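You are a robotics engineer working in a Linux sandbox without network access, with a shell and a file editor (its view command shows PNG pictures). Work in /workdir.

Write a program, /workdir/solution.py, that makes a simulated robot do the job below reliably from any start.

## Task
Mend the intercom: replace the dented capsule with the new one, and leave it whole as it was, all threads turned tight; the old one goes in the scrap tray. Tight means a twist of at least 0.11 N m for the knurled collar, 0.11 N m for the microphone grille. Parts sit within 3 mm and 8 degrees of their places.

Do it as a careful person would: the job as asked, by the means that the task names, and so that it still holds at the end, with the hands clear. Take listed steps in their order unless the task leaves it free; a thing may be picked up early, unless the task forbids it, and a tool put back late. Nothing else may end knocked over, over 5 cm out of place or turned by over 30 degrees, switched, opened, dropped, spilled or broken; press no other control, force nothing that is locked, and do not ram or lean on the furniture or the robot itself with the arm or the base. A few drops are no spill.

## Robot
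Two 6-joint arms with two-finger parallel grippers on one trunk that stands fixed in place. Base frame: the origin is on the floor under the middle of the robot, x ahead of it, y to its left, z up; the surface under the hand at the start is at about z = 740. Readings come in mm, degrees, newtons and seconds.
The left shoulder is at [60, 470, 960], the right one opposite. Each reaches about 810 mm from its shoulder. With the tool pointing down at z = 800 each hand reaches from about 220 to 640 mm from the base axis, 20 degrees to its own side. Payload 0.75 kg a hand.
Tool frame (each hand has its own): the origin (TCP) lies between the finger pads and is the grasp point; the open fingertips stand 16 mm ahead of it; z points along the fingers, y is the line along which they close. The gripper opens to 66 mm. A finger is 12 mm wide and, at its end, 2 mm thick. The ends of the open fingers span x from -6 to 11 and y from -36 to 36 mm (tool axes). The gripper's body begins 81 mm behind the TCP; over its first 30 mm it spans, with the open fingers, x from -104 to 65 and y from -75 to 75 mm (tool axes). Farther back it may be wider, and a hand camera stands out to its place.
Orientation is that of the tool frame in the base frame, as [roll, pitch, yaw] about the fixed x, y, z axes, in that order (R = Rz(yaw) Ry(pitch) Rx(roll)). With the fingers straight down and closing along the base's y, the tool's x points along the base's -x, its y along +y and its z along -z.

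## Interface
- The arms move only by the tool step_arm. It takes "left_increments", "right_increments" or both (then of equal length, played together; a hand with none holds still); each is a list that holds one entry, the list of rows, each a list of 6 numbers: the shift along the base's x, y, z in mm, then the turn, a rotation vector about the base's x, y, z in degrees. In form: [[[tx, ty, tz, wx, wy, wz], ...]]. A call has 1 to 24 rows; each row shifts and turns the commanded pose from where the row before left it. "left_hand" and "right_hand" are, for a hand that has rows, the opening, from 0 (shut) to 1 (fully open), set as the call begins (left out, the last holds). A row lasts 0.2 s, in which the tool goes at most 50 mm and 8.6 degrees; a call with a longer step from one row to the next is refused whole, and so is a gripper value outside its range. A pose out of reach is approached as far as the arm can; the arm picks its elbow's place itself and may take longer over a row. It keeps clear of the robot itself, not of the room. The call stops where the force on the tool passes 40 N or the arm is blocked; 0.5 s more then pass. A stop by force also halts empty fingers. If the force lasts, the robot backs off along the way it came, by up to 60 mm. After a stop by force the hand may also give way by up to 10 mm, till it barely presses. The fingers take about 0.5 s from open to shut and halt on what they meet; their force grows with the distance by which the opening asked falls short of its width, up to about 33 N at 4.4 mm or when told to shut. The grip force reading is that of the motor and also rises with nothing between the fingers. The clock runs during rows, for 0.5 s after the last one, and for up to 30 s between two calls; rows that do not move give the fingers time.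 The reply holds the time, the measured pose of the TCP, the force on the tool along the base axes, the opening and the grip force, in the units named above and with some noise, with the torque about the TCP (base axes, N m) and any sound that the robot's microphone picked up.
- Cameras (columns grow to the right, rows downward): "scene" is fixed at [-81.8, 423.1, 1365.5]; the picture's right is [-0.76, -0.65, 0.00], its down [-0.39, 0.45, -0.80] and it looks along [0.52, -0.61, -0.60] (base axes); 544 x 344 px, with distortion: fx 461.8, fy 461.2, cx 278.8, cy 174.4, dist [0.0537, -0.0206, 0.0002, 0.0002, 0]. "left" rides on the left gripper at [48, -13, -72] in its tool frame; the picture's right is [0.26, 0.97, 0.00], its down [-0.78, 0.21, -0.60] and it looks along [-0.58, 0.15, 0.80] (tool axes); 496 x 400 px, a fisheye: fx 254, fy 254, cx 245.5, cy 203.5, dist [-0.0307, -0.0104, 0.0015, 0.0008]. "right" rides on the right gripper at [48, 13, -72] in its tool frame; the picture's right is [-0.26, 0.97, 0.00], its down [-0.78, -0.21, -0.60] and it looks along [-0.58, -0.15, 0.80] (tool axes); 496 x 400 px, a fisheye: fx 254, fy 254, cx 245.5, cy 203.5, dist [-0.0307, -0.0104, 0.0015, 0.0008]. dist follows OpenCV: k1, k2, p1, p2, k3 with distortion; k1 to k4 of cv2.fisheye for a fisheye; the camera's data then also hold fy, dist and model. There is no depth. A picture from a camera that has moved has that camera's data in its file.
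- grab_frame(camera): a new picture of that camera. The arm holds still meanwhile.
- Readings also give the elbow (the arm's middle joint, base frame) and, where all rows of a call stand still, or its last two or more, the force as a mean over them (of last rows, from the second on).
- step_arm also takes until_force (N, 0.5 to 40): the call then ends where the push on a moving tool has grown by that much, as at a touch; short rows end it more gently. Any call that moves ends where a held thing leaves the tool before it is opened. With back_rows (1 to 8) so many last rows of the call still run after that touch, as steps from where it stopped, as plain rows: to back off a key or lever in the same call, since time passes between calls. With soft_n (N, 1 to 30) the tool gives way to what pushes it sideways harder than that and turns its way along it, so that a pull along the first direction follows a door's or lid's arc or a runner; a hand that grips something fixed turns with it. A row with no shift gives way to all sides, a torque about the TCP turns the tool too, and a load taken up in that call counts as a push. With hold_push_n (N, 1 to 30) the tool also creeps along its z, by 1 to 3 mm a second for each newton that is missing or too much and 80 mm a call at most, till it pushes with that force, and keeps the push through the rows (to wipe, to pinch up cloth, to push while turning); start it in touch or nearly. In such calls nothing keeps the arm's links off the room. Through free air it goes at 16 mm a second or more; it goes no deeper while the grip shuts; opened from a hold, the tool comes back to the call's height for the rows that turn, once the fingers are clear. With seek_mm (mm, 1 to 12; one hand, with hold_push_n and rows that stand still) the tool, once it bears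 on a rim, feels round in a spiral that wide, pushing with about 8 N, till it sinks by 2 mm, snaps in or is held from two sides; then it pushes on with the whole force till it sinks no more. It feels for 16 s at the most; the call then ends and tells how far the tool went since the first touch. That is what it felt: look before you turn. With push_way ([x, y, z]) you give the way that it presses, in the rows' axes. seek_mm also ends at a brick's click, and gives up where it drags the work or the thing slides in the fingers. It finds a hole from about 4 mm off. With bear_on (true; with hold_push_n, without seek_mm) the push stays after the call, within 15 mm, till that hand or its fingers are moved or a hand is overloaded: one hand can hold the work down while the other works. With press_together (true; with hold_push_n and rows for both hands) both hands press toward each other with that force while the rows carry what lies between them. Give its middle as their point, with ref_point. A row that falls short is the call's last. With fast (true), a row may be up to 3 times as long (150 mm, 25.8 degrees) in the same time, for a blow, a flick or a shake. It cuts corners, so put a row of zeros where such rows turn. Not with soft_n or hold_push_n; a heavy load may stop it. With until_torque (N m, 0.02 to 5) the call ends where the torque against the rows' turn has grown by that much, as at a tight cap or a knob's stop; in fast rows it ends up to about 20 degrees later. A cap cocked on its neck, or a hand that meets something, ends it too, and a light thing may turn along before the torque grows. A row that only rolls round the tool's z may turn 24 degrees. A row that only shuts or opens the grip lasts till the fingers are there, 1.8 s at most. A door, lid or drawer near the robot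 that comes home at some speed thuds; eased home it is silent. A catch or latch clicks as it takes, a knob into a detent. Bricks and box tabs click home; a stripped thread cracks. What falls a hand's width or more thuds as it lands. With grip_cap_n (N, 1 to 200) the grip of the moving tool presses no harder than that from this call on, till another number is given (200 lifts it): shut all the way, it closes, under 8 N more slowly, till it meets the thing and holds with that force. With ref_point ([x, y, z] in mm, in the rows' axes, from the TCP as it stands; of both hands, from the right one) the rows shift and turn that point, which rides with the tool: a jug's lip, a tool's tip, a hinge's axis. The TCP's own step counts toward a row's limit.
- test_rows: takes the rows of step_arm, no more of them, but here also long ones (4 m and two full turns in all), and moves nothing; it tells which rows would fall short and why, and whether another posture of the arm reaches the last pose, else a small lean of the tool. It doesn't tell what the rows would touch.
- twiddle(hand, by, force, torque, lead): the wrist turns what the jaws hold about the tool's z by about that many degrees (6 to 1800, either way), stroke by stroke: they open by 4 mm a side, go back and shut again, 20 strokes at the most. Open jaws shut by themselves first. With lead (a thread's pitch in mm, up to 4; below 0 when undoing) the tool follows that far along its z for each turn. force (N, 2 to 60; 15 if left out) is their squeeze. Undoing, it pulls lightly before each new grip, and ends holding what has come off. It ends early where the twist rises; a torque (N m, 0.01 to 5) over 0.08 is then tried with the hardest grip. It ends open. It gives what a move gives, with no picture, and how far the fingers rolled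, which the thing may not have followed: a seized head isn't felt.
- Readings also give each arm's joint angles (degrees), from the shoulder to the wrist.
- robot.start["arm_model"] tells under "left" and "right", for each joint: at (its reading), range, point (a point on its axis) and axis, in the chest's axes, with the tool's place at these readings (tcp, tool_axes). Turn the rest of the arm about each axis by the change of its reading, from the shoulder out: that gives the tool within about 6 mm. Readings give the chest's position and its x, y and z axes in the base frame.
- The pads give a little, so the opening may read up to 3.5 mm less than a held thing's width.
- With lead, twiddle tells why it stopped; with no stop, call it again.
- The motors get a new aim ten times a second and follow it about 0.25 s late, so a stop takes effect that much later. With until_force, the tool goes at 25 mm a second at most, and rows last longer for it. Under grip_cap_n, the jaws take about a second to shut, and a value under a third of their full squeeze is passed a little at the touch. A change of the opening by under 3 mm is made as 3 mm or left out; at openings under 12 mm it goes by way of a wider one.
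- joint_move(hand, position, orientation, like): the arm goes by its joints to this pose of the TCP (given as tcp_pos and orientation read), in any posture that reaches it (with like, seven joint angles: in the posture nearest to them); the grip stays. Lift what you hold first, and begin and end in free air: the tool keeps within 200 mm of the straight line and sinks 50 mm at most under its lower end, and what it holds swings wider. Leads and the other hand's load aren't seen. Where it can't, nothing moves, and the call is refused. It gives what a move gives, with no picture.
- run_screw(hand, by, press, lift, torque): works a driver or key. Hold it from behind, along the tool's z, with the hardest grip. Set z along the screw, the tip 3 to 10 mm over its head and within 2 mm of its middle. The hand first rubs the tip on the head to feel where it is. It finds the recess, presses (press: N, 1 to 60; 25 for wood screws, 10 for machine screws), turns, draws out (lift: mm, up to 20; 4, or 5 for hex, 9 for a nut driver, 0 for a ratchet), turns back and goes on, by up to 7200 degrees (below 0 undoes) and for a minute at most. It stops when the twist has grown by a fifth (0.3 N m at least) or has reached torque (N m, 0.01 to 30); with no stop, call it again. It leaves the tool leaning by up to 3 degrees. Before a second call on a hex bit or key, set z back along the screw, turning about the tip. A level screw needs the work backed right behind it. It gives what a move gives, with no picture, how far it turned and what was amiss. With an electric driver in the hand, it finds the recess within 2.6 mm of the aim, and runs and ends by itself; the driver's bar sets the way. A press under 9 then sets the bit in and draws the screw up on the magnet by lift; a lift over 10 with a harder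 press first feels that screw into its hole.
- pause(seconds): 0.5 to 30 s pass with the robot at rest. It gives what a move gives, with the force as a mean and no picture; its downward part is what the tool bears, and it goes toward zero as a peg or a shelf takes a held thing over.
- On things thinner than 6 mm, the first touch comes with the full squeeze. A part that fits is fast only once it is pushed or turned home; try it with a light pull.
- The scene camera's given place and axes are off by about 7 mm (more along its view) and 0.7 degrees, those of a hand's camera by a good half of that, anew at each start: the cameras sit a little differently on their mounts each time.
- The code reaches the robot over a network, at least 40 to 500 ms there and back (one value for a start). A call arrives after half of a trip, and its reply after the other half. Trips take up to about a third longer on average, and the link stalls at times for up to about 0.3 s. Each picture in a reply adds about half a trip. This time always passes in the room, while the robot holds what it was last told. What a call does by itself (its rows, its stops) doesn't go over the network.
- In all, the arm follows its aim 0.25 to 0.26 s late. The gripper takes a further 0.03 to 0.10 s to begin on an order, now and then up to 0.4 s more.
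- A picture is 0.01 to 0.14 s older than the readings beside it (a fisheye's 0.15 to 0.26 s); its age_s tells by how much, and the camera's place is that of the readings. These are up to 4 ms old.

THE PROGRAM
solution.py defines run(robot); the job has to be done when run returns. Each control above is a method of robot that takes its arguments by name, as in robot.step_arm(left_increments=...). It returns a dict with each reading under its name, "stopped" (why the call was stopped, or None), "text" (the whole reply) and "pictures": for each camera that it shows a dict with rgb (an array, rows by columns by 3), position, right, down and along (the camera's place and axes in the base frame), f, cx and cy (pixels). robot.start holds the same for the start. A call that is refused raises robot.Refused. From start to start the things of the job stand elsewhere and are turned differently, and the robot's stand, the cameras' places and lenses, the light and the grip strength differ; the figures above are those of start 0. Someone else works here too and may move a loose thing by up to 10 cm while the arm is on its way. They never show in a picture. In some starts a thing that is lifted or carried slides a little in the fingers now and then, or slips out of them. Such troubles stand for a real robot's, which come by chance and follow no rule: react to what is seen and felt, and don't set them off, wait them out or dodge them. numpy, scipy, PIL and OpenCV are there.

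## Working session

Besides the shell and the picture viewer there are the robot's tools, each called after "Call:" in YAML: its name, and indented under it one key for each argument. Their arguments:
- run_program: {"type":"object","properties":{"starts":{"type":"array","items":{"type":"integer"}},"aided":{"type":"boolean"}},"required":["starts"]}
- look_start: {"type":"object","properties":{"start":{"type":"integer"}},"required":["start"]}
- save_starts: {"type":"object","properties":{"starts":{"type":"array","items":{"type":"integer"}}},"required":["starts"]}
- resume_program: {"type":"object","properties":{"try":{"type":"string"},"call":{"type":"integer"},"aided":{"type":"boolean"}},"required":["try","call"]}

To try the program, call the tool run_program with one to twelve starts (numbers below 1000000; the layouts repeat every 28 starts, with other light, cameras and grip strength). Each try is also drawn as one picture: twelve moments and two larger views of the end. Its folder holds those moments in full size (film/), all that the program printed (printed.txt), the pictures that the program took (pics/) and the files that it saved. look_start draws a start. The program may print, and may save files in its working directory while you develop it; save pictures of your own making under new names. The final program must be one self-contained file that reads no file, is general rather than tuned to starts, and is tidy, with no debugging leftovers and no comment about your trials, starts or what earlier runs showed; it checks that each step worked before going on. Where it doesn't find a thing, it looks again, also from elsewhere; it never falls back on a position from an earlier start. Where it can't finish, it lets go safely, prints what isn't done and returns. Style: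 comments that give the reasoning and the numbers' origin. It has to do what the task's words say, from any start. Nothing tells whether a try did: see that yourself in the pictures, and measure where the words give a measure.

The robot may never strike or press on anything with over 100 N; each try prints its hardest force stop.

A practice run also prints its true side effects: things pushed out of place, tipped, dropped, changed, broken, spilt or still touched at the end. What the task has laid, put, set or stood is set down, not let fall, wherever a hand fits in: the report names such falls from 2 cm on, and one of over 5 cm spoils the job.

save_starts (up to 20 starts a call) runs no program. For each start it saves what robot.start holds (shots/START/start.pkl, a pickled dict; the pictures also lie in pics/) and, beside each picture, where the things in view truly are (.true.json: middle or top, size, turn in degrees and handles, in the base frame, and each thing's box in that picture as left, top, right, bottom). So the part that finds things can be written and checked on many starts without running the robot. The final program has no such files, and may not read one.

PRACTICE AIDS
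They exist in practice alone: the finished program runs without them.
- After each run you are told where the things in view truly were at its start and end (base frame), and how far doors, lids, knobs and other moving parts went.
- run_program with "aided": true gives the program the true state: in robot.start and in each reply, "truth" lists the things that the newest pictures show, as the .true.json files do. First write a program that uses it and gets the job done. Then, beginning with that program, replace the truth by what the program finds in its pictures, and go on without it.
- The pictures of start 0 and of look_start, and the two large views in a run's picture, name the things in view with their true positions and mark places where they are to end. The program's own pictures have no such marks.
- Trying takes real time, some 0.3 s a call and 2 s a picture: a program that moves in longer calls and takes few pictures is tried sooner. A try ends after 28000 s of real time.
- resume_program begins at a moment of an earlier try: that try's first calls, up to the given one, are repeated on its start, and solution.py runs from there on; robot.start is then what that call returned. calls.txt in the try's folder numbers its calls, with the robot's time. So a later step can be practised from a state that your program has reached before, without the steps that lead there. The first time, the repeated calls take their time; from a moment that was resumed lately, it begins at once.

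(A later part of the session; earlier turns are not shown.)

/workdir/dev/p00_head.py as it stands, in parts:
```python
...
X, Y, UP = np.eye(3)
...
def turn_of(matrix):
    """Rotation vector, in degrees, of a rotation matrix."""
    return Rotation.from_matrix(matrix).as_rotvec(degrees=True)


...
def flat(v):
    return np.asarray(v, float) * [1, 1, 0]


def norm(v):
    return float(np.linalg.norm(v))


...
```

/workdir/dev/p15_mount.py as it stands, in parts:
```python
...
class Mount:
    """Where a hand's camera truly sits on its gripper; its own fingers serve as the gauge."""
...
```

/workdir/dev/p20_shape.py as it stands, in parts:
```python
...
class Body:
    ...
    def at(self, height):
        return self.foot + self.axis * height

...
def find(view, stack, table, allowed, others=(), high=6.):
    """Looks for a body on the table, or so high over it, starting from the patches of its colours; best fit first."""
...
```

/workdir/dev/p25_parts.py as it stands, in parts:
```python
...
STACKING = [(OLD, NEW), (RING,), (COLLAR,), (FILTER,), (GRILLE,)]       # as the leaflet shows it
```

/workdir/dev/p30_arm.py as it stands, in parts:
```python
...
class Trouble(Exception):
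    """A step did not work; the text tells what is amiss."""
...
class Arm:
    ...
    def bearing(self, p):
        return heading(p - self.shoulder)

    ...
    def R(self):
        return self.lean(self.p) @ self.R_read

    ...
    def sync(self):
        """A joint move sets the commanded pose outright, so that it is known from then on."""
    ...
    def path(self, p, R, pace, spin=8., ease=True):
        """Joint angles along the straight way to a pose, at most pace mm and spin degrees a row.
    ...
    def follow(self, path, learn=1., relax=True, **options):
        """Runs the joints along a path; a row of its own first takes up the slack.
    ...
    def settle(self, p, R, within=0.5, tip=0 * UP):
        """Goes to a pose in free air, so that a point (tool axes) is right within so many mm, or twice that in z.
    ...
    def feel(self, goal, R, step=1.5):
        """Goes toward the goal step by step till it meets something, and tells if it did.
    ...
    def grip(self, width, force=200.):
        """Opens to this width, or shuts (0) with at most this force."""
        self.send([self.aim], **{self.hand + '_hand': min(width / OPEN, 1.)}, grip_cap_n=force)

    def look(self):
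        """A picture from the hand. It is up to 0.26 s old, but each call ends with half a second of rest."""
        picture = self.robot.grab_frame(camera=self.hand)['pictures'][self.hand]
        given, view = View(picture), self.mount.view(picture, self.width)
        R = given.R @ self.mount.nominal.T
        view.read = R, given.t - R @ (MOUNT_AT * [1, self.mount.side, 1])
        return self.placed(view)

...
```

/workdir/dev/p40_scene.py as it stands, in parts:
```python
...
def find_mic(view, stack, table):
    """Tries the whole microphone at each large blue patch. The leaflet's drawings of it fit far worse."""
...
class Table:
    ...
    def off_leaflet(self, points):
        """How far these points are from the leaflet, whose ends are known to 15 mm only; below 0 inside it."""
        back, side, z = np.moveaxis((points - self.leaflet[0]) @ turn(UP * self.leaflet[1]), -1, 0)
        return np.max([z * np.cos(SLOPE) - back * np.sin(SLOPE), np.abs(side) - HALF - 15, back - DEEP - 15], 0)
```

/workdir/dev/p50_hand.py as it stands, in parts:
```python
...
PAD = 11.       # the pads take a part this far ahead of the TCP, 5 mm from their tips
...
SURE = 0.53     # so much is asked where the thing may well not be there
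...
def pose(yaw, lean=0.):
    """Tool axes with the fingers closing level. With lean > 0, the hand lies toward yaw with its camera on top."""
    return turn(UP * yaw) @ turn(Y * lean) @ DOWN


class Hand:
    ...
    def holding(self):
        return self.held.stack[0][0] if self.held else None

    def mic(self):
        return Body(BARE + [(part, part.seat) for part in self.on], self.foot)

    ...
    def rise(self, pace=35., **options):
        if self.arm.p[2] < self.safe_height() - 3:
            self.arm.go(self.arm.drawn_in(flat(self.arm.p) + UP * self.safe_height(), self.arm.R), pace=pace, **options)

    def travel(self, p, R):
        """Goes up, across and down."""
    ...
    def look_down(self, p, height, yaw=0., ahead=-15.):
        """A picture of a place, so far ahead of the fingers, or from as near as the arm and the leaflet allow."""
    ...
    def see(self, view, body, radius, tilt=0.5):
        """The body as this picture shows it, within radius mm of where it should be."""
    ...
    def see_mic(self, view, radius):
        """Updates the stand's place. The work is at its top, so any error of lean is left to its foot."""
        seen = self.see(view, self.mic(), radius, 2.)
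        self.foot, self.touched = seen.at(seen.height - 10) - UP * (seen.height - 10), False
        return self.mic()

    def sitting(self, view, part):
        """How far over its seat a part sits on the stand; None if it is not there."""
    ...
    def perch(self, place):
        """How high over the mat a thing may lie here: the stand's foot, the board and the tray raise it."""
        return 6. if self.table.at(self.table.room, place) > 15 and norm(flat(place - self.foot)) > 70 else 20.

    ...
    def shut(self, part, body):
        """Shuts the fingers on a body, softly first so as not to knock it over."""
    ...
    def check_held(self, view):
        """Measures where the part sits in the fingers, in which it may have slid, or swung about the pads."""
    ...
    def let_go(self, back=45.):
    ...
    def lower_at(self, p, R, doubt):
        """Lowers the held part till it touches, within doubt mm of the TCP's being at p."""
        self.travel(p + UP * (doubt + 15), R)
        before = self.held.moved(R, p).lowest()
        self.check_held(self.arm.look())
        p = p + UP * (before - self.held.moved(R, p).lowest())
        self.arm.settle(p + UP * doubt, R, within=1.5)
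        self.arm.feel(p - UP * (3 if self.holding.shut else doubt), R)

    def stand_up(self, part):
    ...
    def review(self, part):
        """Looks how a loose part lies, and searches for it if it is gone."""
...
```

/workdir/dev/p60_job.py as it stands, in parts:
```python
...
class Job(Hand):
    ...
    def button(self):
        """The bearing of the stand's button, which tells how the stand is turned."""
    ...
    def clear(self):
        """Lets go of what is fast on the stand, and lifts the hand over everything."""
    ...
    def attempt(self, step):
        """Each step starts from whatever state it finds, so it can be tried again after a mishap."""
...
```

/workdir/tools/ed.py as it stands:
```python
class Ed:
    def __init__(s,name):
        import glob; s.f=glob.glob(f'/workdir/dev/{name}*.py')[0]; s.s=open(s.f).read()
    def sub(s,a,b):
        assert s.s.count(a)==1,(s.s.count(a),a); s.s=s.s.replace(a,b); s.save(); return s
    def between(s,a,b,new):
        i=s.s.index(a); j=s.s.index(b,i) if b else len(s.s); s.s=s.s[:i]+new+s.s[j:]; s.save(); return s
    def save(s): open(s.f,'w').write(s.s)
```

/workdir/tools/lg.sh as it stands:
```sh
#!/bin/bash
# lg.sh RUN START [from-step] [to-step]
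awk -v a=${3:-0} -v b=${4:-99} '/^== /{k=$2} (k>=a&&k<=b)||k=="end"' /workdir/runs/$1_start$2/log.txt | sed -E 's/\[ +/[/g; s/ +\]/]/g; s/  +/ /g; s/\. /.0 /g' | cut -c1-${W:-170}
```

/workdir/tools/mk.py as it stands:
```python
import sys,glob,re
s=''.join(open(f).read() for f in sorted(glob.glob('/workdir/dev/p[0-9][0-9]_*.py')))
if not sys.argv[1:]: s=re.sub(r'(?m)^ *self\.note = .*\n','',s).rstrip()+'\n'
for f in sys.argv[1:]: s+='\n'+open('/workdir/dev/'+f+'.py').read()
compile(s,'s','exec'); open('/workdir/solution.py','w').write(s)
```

```bash
cd /workdir && cat > /tmp/e.py <<'EOF'
import sys; sys.path.insert(0,'/workdir/tools')
from ed import Ed
e=Ed('p30')
e.sub('''        self.mount, self.tilt = Mount(hand), np.zeros(3)
''','''        self.mount, self.tilt = Mount(hand), np.zeros(3)
        self.side = self.mount.side     # the left arm is a mirror image, so its last joint counts the other way
''')
e.sub("[-1, 5] + turn_of(self.R_read.T","[-1, 5] + self.side * turn_of(self.R_read.T")
e.sub('''        force = self.force
        for _ in range(3):
            if norm(self.force - force) > 18 or norm(p - self.p) < 2 and norm(turn_of(R @ self.R.T) * [1, 1, 0.3]) < 0.7:
''','''        force = self.force

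        def met():      # in free air, friction changes the force reading by up to 10 N in z, and 25 N sideways
            return norm((self.force - force) * [0.6, 0.6, 1]) > 18

        for _ in range(3):
            if met() or norm(p - self.p) < 2 and norm(turn_of(R @ self.R.T) * [1, 1, 0.3]) < 0.7:
''')
e.sub('''            # In free air the force reading changes by less than 10 N.
            if norm(p + R @ tip - at) > 10 or norm(self.force - force) > 18 or self.follow(
''','''            if met() or norm(p + R @ tip - at) > 10 or self.follow(
''')
e=Ed('p50')
e.sub("pose(arm.bearing(via) - arm.q[5])","pose(arm.bearing(via) - arm.side * arm.q[5])")
e.between('''        for yaw in sorted(range(-120, 121, 60), key=room)[:2:-1]:''','''    def perch(''','''        found = []
        for yaw in sorted(range(-120, 121, 60), key=room)[:2:-1]:
            near = norm(flat(place - self.foot)) < 190
            view = self.look_down(place, max(110, near * (self.mic().height + 15)), yaw, 50)
            seen = find(view, stack, self.table.z, lambda p: norm(flat(p - place)) < 50, [self.mic()], self.perch(place))
            found += [body for body in seen if body.match > SURE and self.table.off_leaflet(body.middle) > body.radius - 15]
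            # One that has tipped over, or is far from the picture's middle, gets a second look.
            if found and found[0].axis[2] > 0.9 and norm(flat(found[0].middle - place)) < 20:
                break
            place = found[0].middle if found else place
        return max(found, key=lambda body: body.match, default=None)

''')
e.between('''        for count, back in enumerate(backs + backs[-1:] * 2):''','''    def shut(''','''        for count, back in enumerate(backs + backs[-1:] * 4):
            goal = body.at(grip) - R @ [x, 0, PAD + back]
            # After the last distance, it is corrected till the miss is within the noise of a picture, or later thrice that.
            miss = norm((goal - self.arm.p) * [1, 1, 0.6]) / (1.6 if back else 0.8)
            if count >= len(backs) and miss < (1 if count < len(backs) + 2 else 3):
                return body
            if back > 30 and count == 0:
                self.travel(goal, R)
            else:
                self.arm.settle(goal, R, within=1.2 if back else 0.6)
            body = see(self.arm.look(), body, 22 if back > 30 else 4)
        raise Trouble('the fingers do not get to their place')

''')
e=Ed('p60')
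e.between('''        if self.holding in self.on:
            self.let_go(0)
        elif self.held:''','''    def attempt(''','''        if self.holding in self.on:
            self.let_go(0)
        if self.held:
            self.rise(6, learn=0.)
            with suppress(Lost):
                self.check_held(arm.look())
        if not self.held and arm.width < 35:
            arm.grip(45)
        self.rise(6, learn=0.)

    def next_parts(self):
        """The parts that fit on the stand as it is now; one that has slipped may have fallen there."""
        return [part for layer in STACKING[len(self.on):][:1] for part in layer]

    def find_again(self):
        """Finds the microphone; if someone else has moved it, its new place is the one to leave it in."""
        stacks = [self.mic().stack] + [self.mic().stack + [(part, part.seat)] for part in self.next_parts()]
        for offset in ((0, 0), (0, -110), (0, 110), (-110, 0), (110, 0)):
            view = self.look_down(self.foot + [*offset, 0], 210)
            found = [body for stack in stacks for body in find_mic(view, stack, self.table.z) if body.match > 0.6]
            if found:
                foot, self.foot = self.foot, max(found, key=lambda body: body.match).foot
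                if norm(self.foot - foot) > 20 and not self.touched:
                    self.home = self.foot, self.button()
                return
        raise Trouble('the microphone is nowhere to be seen')

    def book_if_on(self, view, part):
        """Books a loose part as being on the stand, if the picture shows it there."""
        before, self.on = self.on, self.on + [shape for shape, _ in self.loose[part].stack]
        with suppress(Lost):
            self.see_mic(view, 15)
            if self.sitting(view, part) is not None:
                del self.loose[part]
                return True
        self.on = before
        return False

    def take_stock(self):
        """After a mishap, looks where everything is."""
        self.clear()
        self.arm.sync()
        self.find_again()
        if self.held:
            return
        view = self.look_down(self.foot, 140, 60 * (self.tries % 3 - 1))
        if not any(self.book_if_on(view, part) for part in self.next_parts() if part in self.loose):
            self.see_mic(view, 15)
        for part in list(self.loose):
            self.review(part)

''')
EOF
python3 /tmp/e.py && python3 tools/mk.py dbg go && W=200 tools/lg.sh 069 43 13 13 | head -40;  W=200 tools/lg.sh 069 44 9 9 | sed -n 18,70p
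```

```text
== 13 scrap the dented capsule call 895 t 1387 [interco 346 -98 778 y-33 t0]
 choose of 84 cost 6+146 [450.3 -135.8 766.7] yaw -230 lean -15 side 0
 900 see dented [449.4 -137.9 733.5] d [-1.2 -1.0 -0.] tilt [-1.0 0.8] 0.71 0.81
 902 see dented [451.0 -139.1 735.] d [1.3 -0.4 1.5] tilt [-3.0 0.2] 0.72 0.81
 904 see dented [450.9 -138.6 735.5] d [-0.1 0.4 0.5] tilt [-2.7 0.1] 0.70 0.79
 911 feel False 777.1->767.1 of 767.9 0.1/2 -0.1/2 -0.2/2 -0.7/1 -0.3/1 0.7/1 -0.8/3 lat [-1.2 0.2]
 913 shut dented [8.0 -0.0 30.6] w 18.2 p [449.6 -138.4 765.] q [13.6 58.8 -100.4]
 915 held dented [8.4 -0.0 27.8] 17.0 w 18.2 <[0.4 -0.2 -2.8] 17 0.67 0.78> <[-0.9 -0.1 -3.5] 10 0.67 0.76> [dented 453 -139 786 y-65 t1]
 choose of 1400 cost 29+0 [304.7 129.2 769.] yaw 68 lean -20 side 0
 920 held dented [6.6 -0.0 30.] 17.0 w 18.2 <[-1.8 -0.3 2.3] 17 0.54 0.68> <[-1.6 -0.1 -0.5] 10 0.66 0.71> [dented 308 126 786 y-127 t6]
 931 feel True 782.3->768.9 of 756.5 -4.0/2 -5.0/3 -4.6/2 -5.0/2 -4.2/2 -4.7/4 -3.2/3 -2.0/7 lat [-0.7 -0.9]
 934 let go dented [305.1 132.0 738.4] [2.9 -1.2]
 955 see mic [353.1 -89.2 735.8] d [3.6 4.9 -4.1] tilt [1.4 -1.] 0.88 0.88
 959 see mic [348.5 -95.2 736.5] d [-0.7 -0.5 -0.4] tilt [-0.4 0.4] 0.84 0.87
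 962 see mic [350.4 -94.6 737.8] d [0.1 -0.0 1.6] tilt [-0.3 -0.4] 0.85 0.84
 arm left [-1.2 -0.1 0.] [0.11, 1.02, 0.17, 0.14, 0.11, 0.14] [349.4 -93.8 737.1]
 968 inspect dented [304.8 131.3 755.2] -> [308.8 127.4 753.2] tilt 1 gap -2 0.84 [dented 308 125 755 y-127 t0]
 972 tray 0.89 [-5.0 10.0 0.]
 choose of 84 cost 0+0 [311.1 124.2 770.6] yaw -54 lean 0 side 0
 977 see dented [306.6 129.1 735.4] d [-2.1 1.6 -2.7] tilt [0.0 -0.] 0.65 0.76
 982 see dented [309.0 129.8 736.9] d [2.4 0.7 1.5] tilt [0.0 0.] 0.58 0.73
 989 see dented [308.4 126.0 736.4] d [-0.7 -3.9 -0.5] tilt [0.2 0.] 0.57 0.74
 997 see dented [307.5 126.6 736.3] d [-0.8 0.6 -0.] tilt [0.2 0.] 0.56 0.70
 1004 see dented [306.8 131.1 735.8] d [-0.8 4.5 -0.6] tilt [0.2 0.] 0.62 0.64
 1006 shut dented [-7.7 0.0 32.7] w 18.2 p [310.1 123.6 768.6] q [-1.5 45.3 152.9]
 1008 held dented [-5.1 -0.0 29.6] -0.3 w 18.2 <[2.6 -0.0 -3.1] -0 0.48 0.57> <[2.2 0.0 -3.5] -3 0.59 0.62> [dented 307 126 785 y-126 t1]
 choose of 315 cost 0+0 [441.1 158.2 773.3] yaw -39 lean 0 side 0
 1014 tray 0.87 [5.0 5.0 0.]
 choose of 315 cost 0+0 [446.1 163.1 773.3] yaw -38 lean 0 side 0
 1019 held dented [-4.7 0.0 29.7] -0.3 w 18.2 <[0.4 0.1 0.1] -0 0.45 0.57> <[-1.3 0.0 0.8] -3 0.57 0.66> [dented 450 160 792 y136 t1]
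 1033 feel True 790.1->777.1 of 757.4 1.1/3 0.3/2 1.6/2 0.8/1 1.9/2 2.0/2 0.6/2 0.9/1 1.9/6 lat [0.6 0.]
 1036 let go dented [450.5 160.6 747.4] [-0.2 -0.1]
 1037 scrapped [449.6 161.1 754.1] 0.81
== end 1038 1728.2 [interco 346 -98 778 y-33 t0] [new cap 346 -98 825 y-164 t0] [microph 346 -98 831 y28 t0] [dented 449 159 759 y94 t0] [scrap t 448 155 751 y-119 t0] [t-shirt 598 405 751 y0 tNone] [
!! 1038 done 1038 1728
 413 see knurle [328.3 -219.7 755.9] d [-0.6 0.1 -0.8] tilt [-108.6 -139.1] 0.77 0.63
 415 see knurle [328.9 -218.8 755.8] d [0.6 0.8 -0.1] tilt [-82.4 -156.5] 0.82 0.61
 422 feel False 759.7->751.8 of 752.1 -0.6/2 -0.3/3 -0.0/3 -1.1/2 -0.6/3 -0.6/3 -0.3/2 lat [-0.1 -0.1]
 428 shut knurle [8.1 0.0 1.] w 34.6 p [326.2 -223.8 751.4] q [91.7 31.5 31.2]
 430 held knurle [9.0 0.0 -1.2] 145.4 w 34.6 <[0.9 0.1 -2.1] 145 0.75 0.69> <[1.3 0.0 -2.3] 142 0.89 0.75> [knurled 327 -213 783 y32 t179]
 choose of 726 cost 4+1 [408.2 -473.1 763.7] yaw 60 lean -55 side 0
 437 held knurle [9.4 0.0 -1.5] 140.7 w 34.4 <[-0.2 0.1 0.2] 145 0.54 0.68> <[0.4 0.1 -0.4] 141 0.84 0.85> [knurled 415 -468 792 y145 t83]
 453 feel True 780.0->761.3 of 747.7 -0.4/3 -0.1/3 -0.8/2 -0.6/3 -0.5/3 -0.1/4 -0.7/4 -0.3/3 0.4/7 lat [0.2 -1.9]
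 456 let go knurle [405.2 -481.0 754.4] [-73.8 43.1]
 462 inspect knurle [410.0 -472.7 757.6] -> [427.9 -472.3 756.2] tilt 90 gap -1 0.86 [knurled 426 -473 758 y150 t90]
 choose of 54 cost 0+5 [432.4 -464.7 765.1] yaw 60 lean 36 side 0
 468 see knurle [422.4 -479.7 754.3] d [-0.7 1.0 -1.7] tilt [-76.7 43.1] 0.88 0.77
 470 see knurle [421.5 -479.9 754.1] d [-0.9 -0.2 -0.4] tilt [-77.8 44.1] 0.75 0.73
 472 see knurle [421.1 -480.0 754.3] d [-0.4 -0.0 0.2] tilt [-77.9 44.5] 0.75 0.75
 479 feel False 770.3->762.4 of 762.7 0.3/-1 -1.8/2 -0.8/1 -1.1/2 -1.1/1 -0.8/2 -0.3/2 lat [0.4 0.8]
 481 shut knurle [11.6 -0.0 18.5] w 34.4 p [429.7 -464.2 760.7] q [-26.8 70.3 -28.7]
 483 held knurle [10.9 0.0 14.7] 53.5 w 34.4 <[-0.7 0.1 -3.7] 54 0.68 0.71> <[-1.3 -0.0 -2.5] 52 0.78 0.76> [knurled 427 -474 789 y150 t90]
 choose of 726 cost 6+1 [468.0 -429.5 758.] yaw 66 lean -50 side 0
 489 held knurle [11.7 0.0 12.6] 53.5 w 34.4 <[0.8 0.2 -2.1] 54 0.69 0.75> <[0.2 0.3 -1.3] 53 0.75 0.74> [knurled 473 -421 784 y156 t2]
 502 feel True 772.6->755.3 of 741.2 -0.6/4 -0.4/3 -1.0/4 -0.6/4 -0.4/3 -0.5/2 -1.0/4 0.0/4 0.6/8 lat [1.6 0.3]
 505 let go knurle [470.7 -427.2 738.2] [-3.2 1.3]
 511 inspect knurle [470.9 -426.7 749.8] -> [477.3 -420.3 750.2] tilt 1 gap 1 0.87 [knurled 477 -421 750 y157 t0]
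 choose of 84 cost 1+0 [477.3 -420.2 763.5] yaw 22 lean 0 side 0
 517 see knurle [476.4 -420.7 740.1] d [-0.9 -0.5 -0.3] tilt [0.0 -0.] 0.80 0.80
 521 see knurle [477.1 -420.9 740.5] d [0.7 -0.2 0.4] tilt [0.0 -0.1] 0.81 0.74
 523 see knurle [477.1 -420.8 740.7] d [-0.1 0.1 0.2] tilt [0.1 -0.2] 0.82 0.73
 525 shut knurle [0.8 -0.0 23.2] w 35.3 p [477.9 -420.3 764.1] q [-0.4 41.9 -13.6]
 527 held knurle [0.3 -0.0 23.5] 0.0 w 35.3 <[-0.5 -0.1 0.3] 0 0.89 0.79> <[-0.6 -0.1 0.3] -1 0.90 0.79> [knurled 477 -421 780 y157 t0]
 531 held knurle [0.6 -0.0 23.7] 0.0 w 35.1 <[0.3 -0.0 0.2] 0 0.80 0.79> <[0.1 -0.0 0.3] -0 0.82 0.80> [knurled 321 -103 874 y-163 t0]
 531 see mic [317.8 -99.5 739.4] d [0.1 0.1 0.3] tilt [-0.2 0.6] 0.86 0.75
 533 held knurle [0.5 -0.0 23.8] 0.0 w 35.1 <[-0.1 -0.1 0.1] 0 0.88 0.82> <[-0.2 -0.1 0.2] -0 0.88 0.82> [knurled 321 -104 859 y-163 t0]
 533 see mic [317.9 -99.6 739.2] d [0.1 -0.2 -0.2] tilt [-0.2 0.6] 0.84 0.76
 535 held knurle [0.4 -0.0 24.] 0.0 w 35.1 <[-0.1 -0.1 0.2] 0 0.89 0.85> <[-0.2 -0.1 0.3] -0 0.87 0.84> [knurled 320 -103 852 y-163 t0]
 535 see mic [317.8 -99.4 739.3] d [-0.5 -0.6 0.1] tilt [0.3 0.3] 0.81 0.66
 540 held knurle [0.3 -0.0 24.] 0.0 w 35.1 <[-0.1 -0.1 0.] 0 0.89 0.84> <[-0.2 -0.1 0.1] -0 0.89 0.84> [knurled 320 -104 852 y-163 t0]
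 540 see mic [317.8 -99.4 739.4] d [0.4 0.4 0.1] tilt [0.0 0.5] 0.87 0.66
 548 feel False 865.5->851.0 of 851.4 0.3/3 -0.3/2 -0.3/2 0.3/2 -0.6/2 -0.4/2 -0.3/3 -0.4/3 lat [0.3 -0.3]
 548 short 1.4
 552 feel True 851.0->845.5 of 827.5 0.4/3 0.2/2 0.8/4 2.3/7 lat [0.2 0.4]
 552 short 11.8
 553 push -5 False [317.8 -99.6 842.3] F [0.6 1.8 2.7]
 554 stirred 6.6
 558 feel True 840.3->833.4 of 827.5 0.3/1 -0.2/3 -0.1/3 0.4/6 lat [-0.7 0.2]
 558 short -0.3
 lowered True sag [-0.05, 0.01, 0.09, 0.01, 0.06, -0.06] [-0.03, -0.13, -0.07, -0.05, 0.0, -0.12]
 561 let go knurle [317.4 -99.6 809.4] [-0.1 -0.]
 563 see mic [317.8 -99.3 739.4] d [-0.8 0.3 0.] tilt [-0.1 0.] 0.81 0.81
 563 sit knurled collar [-0.3 -0.4 3.8] 0.74 0.81
 568 see mic [316.8 -99.1 739.5] d [-1.5 -0.9 0.1] tilt [0.6 -0.2] 0.76 0.57
 570 see mic [317.3 -99.0 739.6] d [0.4 0.2 0.1] tilt [0.6 -0.3] 0.66 0.62
 572 see mic [317.3 -99.1 739.5] d [0.1 -0.1 -0.1] tilt [0.6 -0.2] 0.67 0.69
 574 shut knurle [0.3 0.0 22.7] w 35.3 p [316.2 -100.0 829.] q [-0.4 55.0 -158.4]
 575 push -14 False [316.3 -100.2 828.7] F [3.8 4.6 20.]
```

```bash
cd /workdir && cat > /tmp/e.py <<'EOF'
import sys; sys.path.insert(0,'/workdir/tools')
from ed import Ed
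e=Ed('p50')
e.sub('''        self.arm.feel(p - UP * (3 if self.holding.shut else doubt), R)
''','''        for _ in range(3):      # friction can feign a touch, so one that comes early is tried again
            self.arm.feel(p - UP * (3 if self.holding.shut else doubt), R)
            if self.arm.p[2] < p[2] + doubt / 2:
                break
''')
EOF
python3 /tmp/e.py && python3 tools/mk.py dbg go
```

```text
(no output)
```

Call:
run_program:
  starts: [52,53,54,55,56,61,67,69,71,78,79,62]
  aided: true

```text
start 52: the program ran to its end; ended at 1327 s after 967 calls; force stops 0; side effects: none; picture: runs/070_start52/film.png
truly, at the start (base frame, mm): intercom microphone middle [325.0, -116.0, 778.0], turned -129.0 degrees; new capsule middle [397.0, -287.0, 752.0], turned -148.0 degrees; microphone grille middle [325.0, -116.0, 831.0], turned -129.0 degrees; scrap tray top [389.0, 59.0, 744.0], turned -108.0 degrees; scrap tray middle [389.0, 59.0, 751.0], turned -108.0 degrees; capsule board middle [394.0, -363.0, 748.0], turned -85.0 degrees; intercom leaflet middle [601.0, -175.0, 873.0], turned -87.0 degrees; t-shirt middle [548.0, 305.0, 751.0], its own corners (two of the hem, then the upper outer ends) [[705.0, 350.0, 749.0], [705.0, 258.0, 750.0], [603.0, 205.0, 750.0], [603.0, 406.0, 750.0]], the middle of its top edge [731.0, 305.0, 742.0], 29% lying open
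truly, at the end (base frame, mm): intercom microphone middle [324.0, -118.0, 778.0], turned -127.0 degrees; new capsule middle [324.0, -119.0, 825.0], turned 5.0 degrees; microphone grille middle [324.0, -118.0, 831.0], turned 10.0 degrees; dented capsule middle [389.0, 63.0, 759.0], turned -138.0 degrees; scrap tray top [389.0, 59.0, 744.0], turned -108.0 degrees; scrap tray middle [389.0, 59.0, 751.0], turned -108.0 degrees; intercom leaflet middle [601.0, -175.0, 873.0], turned -87.0 degrees; t-shirt middle [548.0, 305.0, 751.0], its own corners (two of the hem, then the upper outer ends) [[705.0, 350.0, 749.0], [705.0, 258.0, 750.0], [603.0, 205.0, 750.0], [603.0, 406.0, 750.0]], the middle of its top edge [731.0, 305.0, 742.0], 29% lying open; capsule board middle [394.0, -363.0, 748.0], turned -85.0 degrees
967 done 967 1325

start 53: the program ran to its end; ended at 1368 s after 910 calls; force stops 0; side effects: none; picture: runs/070_start53/film.png
truly, at the start (base frame, mm): intercom microphone middle [382.0, -225.0, 778.0], turned -54.0 degrees; new capsule middle [362.0, -384.0, 752.0], turned -97.0 degrees; microphone grille middle [382.0, -225.0, 831.0], turned -54.0 degrees; scrap tray top [365.0, -41.0, 744.0], turned -86.0 degrees; scrap tray middle [365.0, -41.0, 751.0], turned -86.0 degrees; capsule board middle [431.0, -406.0, 748.0], turned -99.0 degrees; intercom leaflet middle [619.0, -180.0, 873.0], turned -84.0 degrees
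truly, at the end (base frame, mm): intercom microphone middle [382.0, -225.0, 778.0], turned -53.0 degrees; new capsule middle [382.0, -225.0, 825.0], turned 52.0 degrees; microphone grille middle [382.0, -225.0, 831.0], turned 1.0 degrees; dented capsule middle [364.0, -39.0, 759.0], turned -36.0 degrees; scrap tray top [365.0, -41.0, 744.0], turned -86.0 degrees; scrap tray middle [365.0, -41.0, 751.0], turned -86.0 degrees; intercom leaflet middle [619.0, -180.0, 873.0], turned -84.0 degrees; t-shirt middle [548.0, 255.0, 751.0], its own corners (two of the hem, then the upper outer ends) [[705.0, 300.0, 749.0], [705.0, 208.0, 750.0], [603.0, 155.0, 750.0], [603.0, 356.0, 750.0]], the middle of its top edge [731.0, 255.0, 742.0], 29% lying open; capsule board middle [431.0, -406.0, 748.0], turned -99.0 degrees
910 done 910 1366

start 54: the program ran to its end; ended at 1326 s after 956 calls; force stops 0; side effects: none; picture: runs/070_start54/film.png
truly, at the start (base frame, mm): intercom microphone middle [347.0, 4.0, 778.0], turned -168.0 degrees; new capsule middle [392.0, -171.0, 763.0], turned 8.0 degrees; microphone grille middle [347.0, 4.0, 831.0], turned -168.0 degrees; scrap tray top [375.0, 229.0, 744.0], turned -105.0 degrees; scrap tray middle [375.0, 229.0, 751.0], turned -105.0 degrees; capsule board middle [425.0, -202.0, 748.0], turned -88.0 degrees; intercom leaflet middle [611.0, -88.0, 873.0], turned -96.0 degrees; t-shirt middle [548.0, 455.0, 751.0], its own corners (two of the hem, then the upper outer ends) [[705.0, 500.0, 749.0], [705.0, 408.0, 750.0], [603.0, 355.0, 750.0], [603.0, 556.0, 750.0]], the middle of its top edge [731.0, 455.0, 742.0], 29% lying open
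truly, at the end (base frame, mm): intercom microphone middle [341.0, 0.0, 778.0], turned -156.0 degrees; microphone grille middle [341.0, 0.0, 831.0], turned -47.0 degrees; dented capsule middle [375.0, 229.0, 759.0], turned -53.0 degrees; scrap tray top [375.0, 229.0, 744.0], turned -105.0 degrees; scrap tray middle [375.0, 229.0, 751.0], turned -105.0 degrees; t-shirt middle [548.0, 455.0, 751.0], its own corners (two of the hem, then the upper outer ends) [[705.0, 500.0, 749.0], [705.0, 408.0, 750.0], [603.0, 355.0, 750.0], [603.0, 556.0, 750.0]], the middle of its top edge [731.0, 455.0, 742.0], 29% lying open; intercom leaflet middle [611.0, -88.0, 873.0], turned -96.0 degrees; capsule board middle [425.0, -203.0, 748.0], turned -88.0 degrees
956 done 956 1324

start 55: the program ran to its end; ended at 1254 s after 885 calls; force stops 0; side effects: none; picture: runs/070_start55/film.png
truly, at the start (base frame, mm): intercom microphone middle [360.0, -211.0, 778.0], turned -12.0 degrees; new capsule middle [395.0, -360.0, 763.0], turned 140.0 degrees; microphone grille middle [360.0, -211.0, 831.0], turned -12.0 degrees; scrap tray top [380.0, 18.0, 744.0], turned -103.0 degrees; scrap tray middle [380.0, 18.0, 751.0], turned -103.0 degrees; capsule board middle [424.0, -361.0, 748.0], turned -111.0 degrees; intercom leaflet middle [629.0, -87.0, 873.0], turned -84.0 degrees
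truly, at the end (base frame, mm): intercom microphone middle [359.0, -212.0, 778.0], turned -3.0 degrees; new capsule middle [359.0, -212.0, 825.0], turned 170.0 degrees; microphone grille middle [359.0, -212.0, 831.0], turned 64.0 degrees; dented capsule middle [380.0, 22.0, 759.0], turned -40.0 degrees; scrap tray top [380.0, 18.0, 744.0], turned -103.0 degrees; scrap tray middle [380.0, 18.0, 751.0], turned -103.0 degrees; intercom leaflet middle [629.0, -87.0, 873.0], turned -84.0 degrees; t-shirt middle [548.0, 305.0, 751.0], its own corners (two of the hem, then the upper outer ends) [[705.0, 351.0, 749.0], [705.0, 259.0, 750.0], [603.0, 205.0, 750.0], [603.0, 406.0, 750.0]], the middle of its top edge [731.0, 305.0, 742.0], 29% lying open; capsule board middle [424.0, -362.0, 748.0], turned -111.0 degrees
885 done 885 1253

start 56: the program ran to its end; ended at 1509 s after 957 calls; force stops 0; side effects: none; picture: runs/070_start56/film.png
truly, at the start (base frame, mm): intercom microphone middle [346.0, -49.0, 778.0], turned -62.0 degrees; new capsule middle [436.0, -285.0, 763.0], turned -135.0 degrees; microphone grille middle [346.0, -49.0, 831.0], turned -62.0 degrees; scrap tray top [438.0, 122.0, 744.0], turned -115.0 degrees; scrap tray middle [438.0, 122.0, 751.0], turned -115.0 degrees; capsule board middle [421.0, -257.0, 748.0], turned -81.0 degrees; intercom leaflet middle [638.0, -56.0, 873.0], turned -92.0 degrees
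truly, at the end (base frame, mm): intercom microphone middle [344.0, -51.0, 778.0], turned -62.0 degrees; microphone grille middle [344.0, -51.0, 831.0], turned -19.0 degrees; dented capsule middle [437.0, 126.0, 759.0], turned -66.0 degrees; scrap tray top [438.0, 122.0, 744.0], turned -115.0 degrees; scrap tray middle [438.0, 122.0, 751.0], turned -115.0 degrees; intercom leaflet middle [638.0, -56.0, 873.0], turned -92.0 degrees; t-shirt middle [598.0, 405.0, 751.0], its own corners (two of the hem, then the upper outer ends) [[755.0, 451.0, 749.0], [755.0, 359.0, 750.0], [653.0, 305.0, 750.0], [653.0, 506.0, 750.0]], the middle of its top edge [781.0, 405.0, 742.0], 29% lying open; capsule board middle [420.0, -255.0, 748.0], turned -81.0 degrees
192 Trying again, since the arm was stopped on its way.
611 Trying again, since the arm was stopped on its way.
957 done 957 1507

start 61: the program ran to its end; ended at 2318 s after 1586 calls; force stops 0; side effects: none; picture: runs/070_start61/film.png
truly, at the start (base frame, mm): intercom microphone middle [362.0, -67.0, 778.0], turned -66.0 degrees; new capsule middle [533.0, -323.0, 752.0], turned 55.0 degrees; microphone grille middle [362.0, -67.0, 831.0], turned -66.0 degrees; scrap tray top [428.0, 132.0, 744.0], turned -100.0 degrees; scrap tray middle [428.0, 132.0, 751.0], turned -100.0 degrees; capsule board middle [458.0, -310.0, 748.0], turned -95.0 degrees; intercom leaflet middle [647.0, -157.0, 873.0], turned -91.0 degrees; t-shirt middle [598.0, 355.0, 751.0], its own corners (two of the hem, then the upper outer ends) [[755.0, 400.0, 749.0], [755.0, 308.0, 750.0], [653.0, 255.0, 750.0], [653.0, 456.0, 750.0]], the middle of its top edge [781.0, 355.0, 742.0], 29% lying open
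truly, at the end (base frame, mm): intercom microphone middle [361.0, -68.0, 778.0], turned -64.0 degrees; microphone grille middle [361.0, -68.0, 831.0], turned 159.0 degrees; dented capsule middle [427.0, 132.0, 759.0], turned 33.0 degrees; scrap tray top [428.0, 132.0, 744.0], turned -100.0 degrees; scrap tray middle [428.0, 132.0, 751.0], turned -100.0 degrees; t-shirt middle [598.0, 355.0, 751.0], its own corners (two of the hem, then the upper outer ends) [[755.0, 400.0, 749.0], [755.0, 308.0, 750.0], [653.0, 255.0, 750.0], [653.0, 456.0, 750.0]], the middle of its top edge [781.0, 355.0, 742.0], 29% lying open; intercom leaflet middle [647.0, -157.0, 873.0], turned -91.0 degrees; capsule board middle [458.0, -310.0, 748.0], turned -95.0 degrees
158 Trying again, since the new capsule is not where it was.
233 Trying again, since the arm was stopped on its way.
683 Trying again, since the arm was stopped on its way.
1154 Trying again, since the microphone is not where it was.
1173 Trying again, since the microphone is not where it was.
1188 Trying again, since the microphone is not where it was.
1586 done 1586 2316

start 67: the program ran to its end; ended at 1477 s after 1022 calls; force stops 0; side effects: none; picture: runs/070_start67/film.png
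truly, at the start (base frame, mm): intercom microphone middle [276.0, -140.0, 778.0], turned -60.0 degrees; new capsule middle [381.0, -263.0, 763.0], turned -107.0 degrees; microphone grille middle [276.0, -140.0, 831.0], turned -60.0 degrees; scrap tray top [396.0, 146.0, 744.0], turned -69.0 degrees; scrap tray middle [396.0, 146.0, 751.0], turned -69.0 degrees; capsule board middle [413.0, -268.0, 748.0], turned -92.0 degrees; intercom leaflet middle [627.0, -123.0, 873.0], turned -89.0 degrees
truly, at the end (base frame, mm): intercom microphone middle [272.0, -141.0, 778.0], turned -58.0 degrees; microphone grille middle [272.0, -141.0, 831.0], turned 24.0 degrees; dented capsule middle [396.0, 146.0, 759.0], turned 11.0 degrees; scrap tray top [396.0, 145.0, 744.0], turned -69.0 degrees; scrap tray middle [396.0, 145.0, 751.0], turned -69.0 degrees; t-shirt middle [548.0, 405.0, 751.0], its own corners (two of the hem, then the upper outer ends) [[705.0, 450.0, 749.0], [705.0, 358.0, 750.0], [603.0, 305.0, 750.0], [603.0, 506.0, 750.0]], the middle of its top edge [731.0, 405.0, 742.0], 29% lying open; intercom leaflet middle [627.0, -123.0, 873.0], turned -89.0 degrees; capsule board middle [413.0, -268.0, 748.0], turned -92.0 degrees
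613 Trying again, since the pop filter is not where it was.
636 Trying again, since the pop filter is not where it was.
1022 done 1022 1476

start 69: the program ran to its end; ended at 1793 s after 1175 calls; force stops 1, the hardest at 40 N; side effects: none; picture: runs/070_start69/film.png
truly, at the start (base frame, mm): intercom microphone middle [337.0, -92.0, 778.0], turned -102.0 degrees; new capsule middle [520.0, -207.0, 752.0], turned -60.0 degrees; microphone grille middle [337.0, -92.0, 831.0], turned -102.0 degrees; scrap tray top [468.0, 167.0, 744.0], turned -62.0 degrees; scrap tray middle [468.0, 167.0, 751.0], turned -62.0 degrees; capsule board middle [444.0, -246.0, 748.0], turned -89.0 degrees
truly, at the end (base frame, mm): intercom microphone middle [336.0, -95.0, 778.0], turned -104.0 degrees; microphone grille middle [336.0, -95.0, 831.0], turned -66.0 degrees; dented capsule middle [465.0, 169.0, 759.0], turned -156.0 degrees; scrap tray top [468.0, 167.0, 744.0], turned -62.0 degrees; scrap tray middle [468.0, 167.0, 751.0], turned -62.0 degrees; t-shirt middle [598.0, 405.0, 751.0], its own corners (two of the hem, then the upper outer ends) [[755.0, 450.0, 749.0], [755.0, 358.0, 750.0], [653.0, 305.0, 750.0], [653.0, 506.0, 750.0]], the middle of its top edge [781.0, 405.0, 742.0], 29% lying open; intercom leaflet middle [677.0, -54.0, 873.0], turned -96.0 degrees; capsule board middle [444.0, -246.0, 748.0], turned -89.0 degrees
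408 Trying again, since the new capsule is not where it was.
1175 done 1175 1791

start 71: the program ran to its end; ended at 1538 s after 920 calls; force stops 0; side effects: none; picture: runs/070_start71/film.png
truly, at the start (base frame, mm): intercom microphone middle [345.0, -91.0, 778.0], turned -41.0 degrees; new capsule middle [384.0, -234.0, 752.0], turned -111.0 degrees; microphone grille middle [345.0, -91.0, 831.0], turned -41.0 degrees; scrap tray top [448.0, 155.0, 744.0], turned -119.0 degrees; capsule board middle [458.0, -250.0, 748.0], turned -83.0 degrees; intercom leaflet middle [662.0, -98.0, 873.0], turned -95.0 degrees; scrap tray middle [448.0, 155.0, 751.0], turned -119.0 degrees
truly, at the end (base frame, mm): intercom microphone middle [345.0, -91.0, 778.0], turned -41.0 degrees; microphone grille middle [345.0, -91.0, 831.0], turned 42.0 degrees; dented capsule middle [447.0, 155.0, 759.0], turned -4.0 degrees; scrap tray top [448.0, 155.0, 744.0], turned -119.0 degrees; scrap tray middle [448.0, 155.0, 751.0], turned -119.0 degrees; t-shirt middle [598.0, 405.0, 751.0], its own corners (two of the hem, then the upper outer ends) [[755.0, 450.0, 749.0], [755.0, 358.0, 750.0], [653.0, 305.0, 750.0], [653.0, 506.0, 750.0]], the middle of its top edge [781.0, 405.0, 742.0], 29% lying open; intercom leaflet middle [662.0, -98.0, 873.0], turned -95.0 degrees; capsule board middle [458.0, -250.0, 748.0], turned -83.0 degrees
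920 done 920 1536

start 78: the program ran to its end; ended at 1795 s after 1152 calls; force stops 0; side effects: none; picture: runs/070_start78/film.png
truly, at the start (base frame, mm): intercom microphone middle [282.0, -38.0, 778.0], turned -122.0 degrees; new capsule middle [357.0, -207.0, 755.0], turned 177.0 degrees; microphone grille middle [282.0, -38.0, 831.0], turned -122.0 degrees; scrap tray top [401.0, 181.0, 744.0], turned -111.0 degrees; scrap tray middle [401.0, 181.0, 751.0], turned -111.0 degrees; capsule board middle [430.0, -262.0, 748.0], turned -90.0 degrees; intercom leaflet middle [622.0, -18.0, 873.0], turned -84.0 degrees; t-shirt middle [548.0, 405.0, 751.0], its own corners (two of the hem, then the upper outer ends) [[705.0, 450.0, 749.0], [705.0, 358.0, 750.0], [603.0, 305.0, 750.0], [603.0, 506.0, 750.0]], the middle of its top edge [731.0, 405.0, 742.0], 29% lying open
truly, at the end (base frame, mm): intercom microphone middle [280.0, -39.0, 778.0], turned -120.0 degrees; microphone grille middle [280.0, -39.0, 831.0], turned -63.0 degrees; dented capsule middle [399.0, 180.0, 759.0], turned -157.0 degrees; scrap tray top [401.0, 181.0, 744.0], turned -111.0 degrees; scrap tray middle [401.0, 181.0, 751.0], turned -111.0 degrees; t-shirt middle [548.0, 405.0, 751.0], its own corners (two of the hem, then the upper outer ends) [[705.0, 450.0, 749.0], [705.0, 358.0, 750.0], [603.0, 305.0, 750.0], [603.0, 506.0, 750.0]], the middle of its top edge [731.0, 405.0, 742.0], 29% lying open; intercom leaflet middle [622.0, -18.0, 873.0], turned -84.0 degrees; capsule board middle [430.0, -262.0, 748.0], turned -90.0 degrees
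417 Trying again, since the arm was stopped on its way.
524 Trying again, since the knurled collar is not where it was.
1152 done 1152 1793

start 79: the program ran to its end; ended at 1467 s after 1095 calls; force stops 0; side effects: none; picture: runs/070_start79/film.png
truly, at the start (base frame, mm): intercom microphone middle [460.0, -42.0, 778.0], turned -112.0 degrees; new capsule middle [435.0, -236.0, 763.0], turned -37.0 degrees; microphone grille middle [460.0, -42.0, 831.0], turned -112.0 degrees; scrap tray top [472.0, 158.0, 744.0], turned -107.0 degrees; capsule board middle [419.0, -265.0, 748.0], turned -78.0 degrees; intercom leaflet middle [663.0, -25.0, 873.0], turned -92.0 degrees; scrap tray middle [472.0, 158.0, 751.0], turned -107.0 degrees
truly, at the end (base frame, mm): intercom microphone middle [454.0, -39.0, 778.0], turned -110.0 degrees; microphone grille middle [454.0, -39.0, 831.0], turned -96.0 degrees; dented capsule middle [469.0, 159.0, 759.0], turned 46.0 degrees; scrap tray top [472.0, 157.0, 744.0], turned -107.0 degrees; scrap tray middle [472.0, 157.0, 751.0], turned -107.0 degrees; intercom leaflet middle [663.0, -25.0, 873.0], turned -92.0 degrees; t-shirt middle [598.0, 405.0, 751.0], its own corners (two of the hem, then the upper outer ends) [[755.0, 450.0, 749.0], [755.0, 358.0, 750.0], [653.0, 305.0, 750.0], [653.0, 506.0, 750.0]], the middle of its top edge [781.0, 405.0, 742.0], 29% lying open; capsule board middle [418.0, -265.0, 748.0], turned -79.0 degrees
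230 Trying again, since the arm was stopped on its way.
1095 done 1095 1465

start 62: the program ran to its end; ended at 1500 s after 985 calls; force stops 0; side effects: none; picture: runs/070_start62/film.png
truly, at the start (base frame, mm): intercom microphone middle [334.0, -69.0, 778.0], turned -96.0 degrees; new capsule middle [375.0, -189.0, 752.0], turned 1.0 degrees; microphone grille middle [334.0, -69.0, 831.0], turned -96.0 degrees; scrap tray top [371.0, 122.0, 744.0], turned -83.0 degrees; capsule board middle [397.0, -262.0, 748.0], turned -79.0 degrees; scrap tray middle [371.0, 122.0, 751.0], turned -83.0 degrees; intercom leaflet middle [614.0, -12.0, 873.0], turned -99.0 degrees
truly, at the end (base frame, mm): intercom microphone middle [335.0, -71.0, 778.0], turned -97.0 degrees; new capsule middle [335.0, -71.0, 825.0], turned -20.0 degrees; microphone grille middle [335.0, -71.0, 831.0], turned -40.0 degrees; dented capsule middle [366.0, 106.0, 756.0], turned 13.0 degrees; scrap tray top [371.0, 122.0, 744.0], turned -83.0 degrees; scrap tray middle [371.0, 122.0, 751.0], turned -83.0 degrees; intercom leaflet middle [614.0, -12.0, 873.0], turned -99.0 degrees; t-shirt middle [548.0, 405.0, 751.0], its own corners (two of the hem, then the upper outer ends) [[705.0, 451.0, 749.0], [705.0, 359.0, 750.0], [603.0, 305.0, 750.0], [603.0, 506.0, 750.0]], the middle of its top edge [731.0, 405.0, 742.0], 29% lying open; capsule board middle [397.0, -262.0, 748.0], turned -79.0 degrees
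274 Trying again, since the arm was stopped on its way.
985 done 985 1499
```

```bash
cd /workdir; python3 tools/sm.py 070 | grep -v 'row [12] (right hand): the held'
```

```text
52 tray -4,-1 z759; lift 15 11 12 11; short -0|22 ~17 1|3 -0|10 ~3 0|1 -0; sit n0/.74 s1/.74 k4/.83 k2/.8 p2/.83 g0/.83 g0/.84; tw 56:40* 56:22*; snap 14
53 tray -2,-1 z759; lift 12 11 12 12; short -1|22 ~17 1|1 -0|2 ~-4|2 -1; sit n0/.82 s2/.73 k0/.86 k2/.83 p-0/.93 g0/.88 g0/.88; tw 50:22* 54:59*; snap 14
54 tray -0,0 z759; lift 10 6 12 11; short -0|22 ~14 14 ~2 2 ~-1|3 14 ~3 5 ~-1|-3|33 ~20 4 -0; sit n1/.77 s1/.66 k4/.77 k2/.84 p0/.87 g0/.88 g0/.86; tw 57:45* 51:37*; snap 18
      >> 608 joint_move stopped (right hand): the held thing left the tool; the commanded pose is now the measured one
55 tray -4,-1 z759; lift 12 12 11 9; short 9 ~5 5 ~5 5 ~5 5 -0|1|3 5 ~-0|-0|1 0; sit n0/.78 s-1/.87 k0/.87 k1/.79 p0/.84 g0/.85 g0/.84; tw 55:46* 57:60*; snap 14
56 tray -3,-3 z759; lift 10 6 9 9 9; short 5 ~0|22 ~16 -0|1 0|0|1 -0; sit k0/.89 n0/.74 s2/.72 k4/.83 k-2/.78 p1/.81 g0/.84 g0/.87; tw 55:49* 52:40*; snap 14
      >> 191 step_arm stopped in row 7 (right hand): the held thing left the tool; the commanded pose is now the measured one
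      !! 192 Trying again, since the arm was stopped on its way.
      >> 610 step_arm stopped in row 9 (right hand): the held thing left the tool; the commanded pose is now the measured one
      !! 611 Trying again, since the arm was stopped on its way.
61 tray 0,-1 z759; lift 11 9 10 12; short -1|-3|3 13 ~7 -0|-1|1 -0; sit n0/.82 s2/.11 s1/.73 k0/.81 k1/.86 p0/.79 g0/.86 g0/.84; tw 52:27* 57:48*; snap 22
      !! 158 Trying again, since the new capsule is not where it was.
      >> 232 step_arm heard: thud | stopped in row 24 (right hand): the held thing left the tool; the commanded pose is now the measured
      !! 233 Trying again, since the arm was stopped on its way.
      >> 682 step_arm heard: thud | stopped in row 10 (right hand): the held thing left the tool; the commanded pose is now the measured
      !! 683 Trying again, since the arm was stopped on its way.
      >> 1075 step_arm stopped in row 3 (right hand): the held thing left the tool; the commanded pose is now the measured one
      !! 1154 Trying again, since the microphone is not where it was.
      !! 1173 Trying again, since the microphone is not where it was.
      !! 1188 Trying again, since the microphone is not where it was.
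62 tray 15,-7 z756; lift 9 4 12 7; short -0|22 ~17 1|0 13 ~5 0|-0|1 -0; sit n0/.77 s4/.72 k3/.86 k1/.79 p0/.88 g0/.87 g0/.86; tw 50:25* 52:54*; snap 14
      !! 274 Trying again, since the arm was stopped on its way.
67 tray -1,0 z759; lift 12 7 11 10; short 2 ~-1|22 ~18 1|1 0|0|1 0; sit n-1/.86 s1/.75 k0/.85 k-2/.87 p-5/.51 p2/.53 p-0/.26 p0/.91 g0/.88 g0/.89; tw 57:25* 51:26*; snap 14
      !! 613 Trying again, since the pop filter is not where it was.
      !! 636 Trying again, since the pop filter is not where it was.
69 tray -3,-2 z759; lift 12 10 10 10; short -0|1|3 -0|0|4 -0; sit d-1/.27 n2/.48 n0/.8 s2/.74 k1/.84 k1/.77 p1/.84 g0/.89 g0/.88; tw 54:24* 55:24*; snap 
      !! 408 Trying again, since the new capsule is not where it was.
      >> 612 step_arm heard: snap | stopped in row 3 (right hand): the force on the tool passed its limit at 40 N (the readings are from
71 tray 0,-1 z759; lift 14 9 11 11; short 0|0|2 0|-1|1 0; sit n0/.75 s4/.69 k0/.84 k1/.87 p0/.92 g0/.87 g0/.86; tw 52:36* 51:38*; snap 18
78 tray 2,-2 z759; lift 10 6 11 9; short 5 ~-0|0|1 0|-2|3 0; sit n0/.82 s3/.74 k0/.12 k1/.11 k3/.84 k2/.82 p0/.89 g0/.83 g0/.85; tw 55:49* 53:29*; snap 14
      >> 416 step_arm stopped in row 5 (right hand): the held thing left the tool; the commanded pose is now the measured one
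      !! 417 Trying again, since the arm was stopped on its way.
      !! 524 Trying again, since the knurled collar is not where it was.
79 tray -1,-3 z759; lift 13 10 11 9 9; short -0|0|2 11 ~4 -0|-1|39 ~28 4 -0; sit k1/.83 n0/.81 s1/.62 k1/.83 k-1/.84 p-0/.95 g0/.87 g0/.86; tw 64:53* 55:26*; snap 22
      >> 229 step_arm stopped in row 7 (right hand): the held thing left the tool; the commanded pose is now the measured one
      !! 230 Trying again, since the arm was stopped on its way.
```

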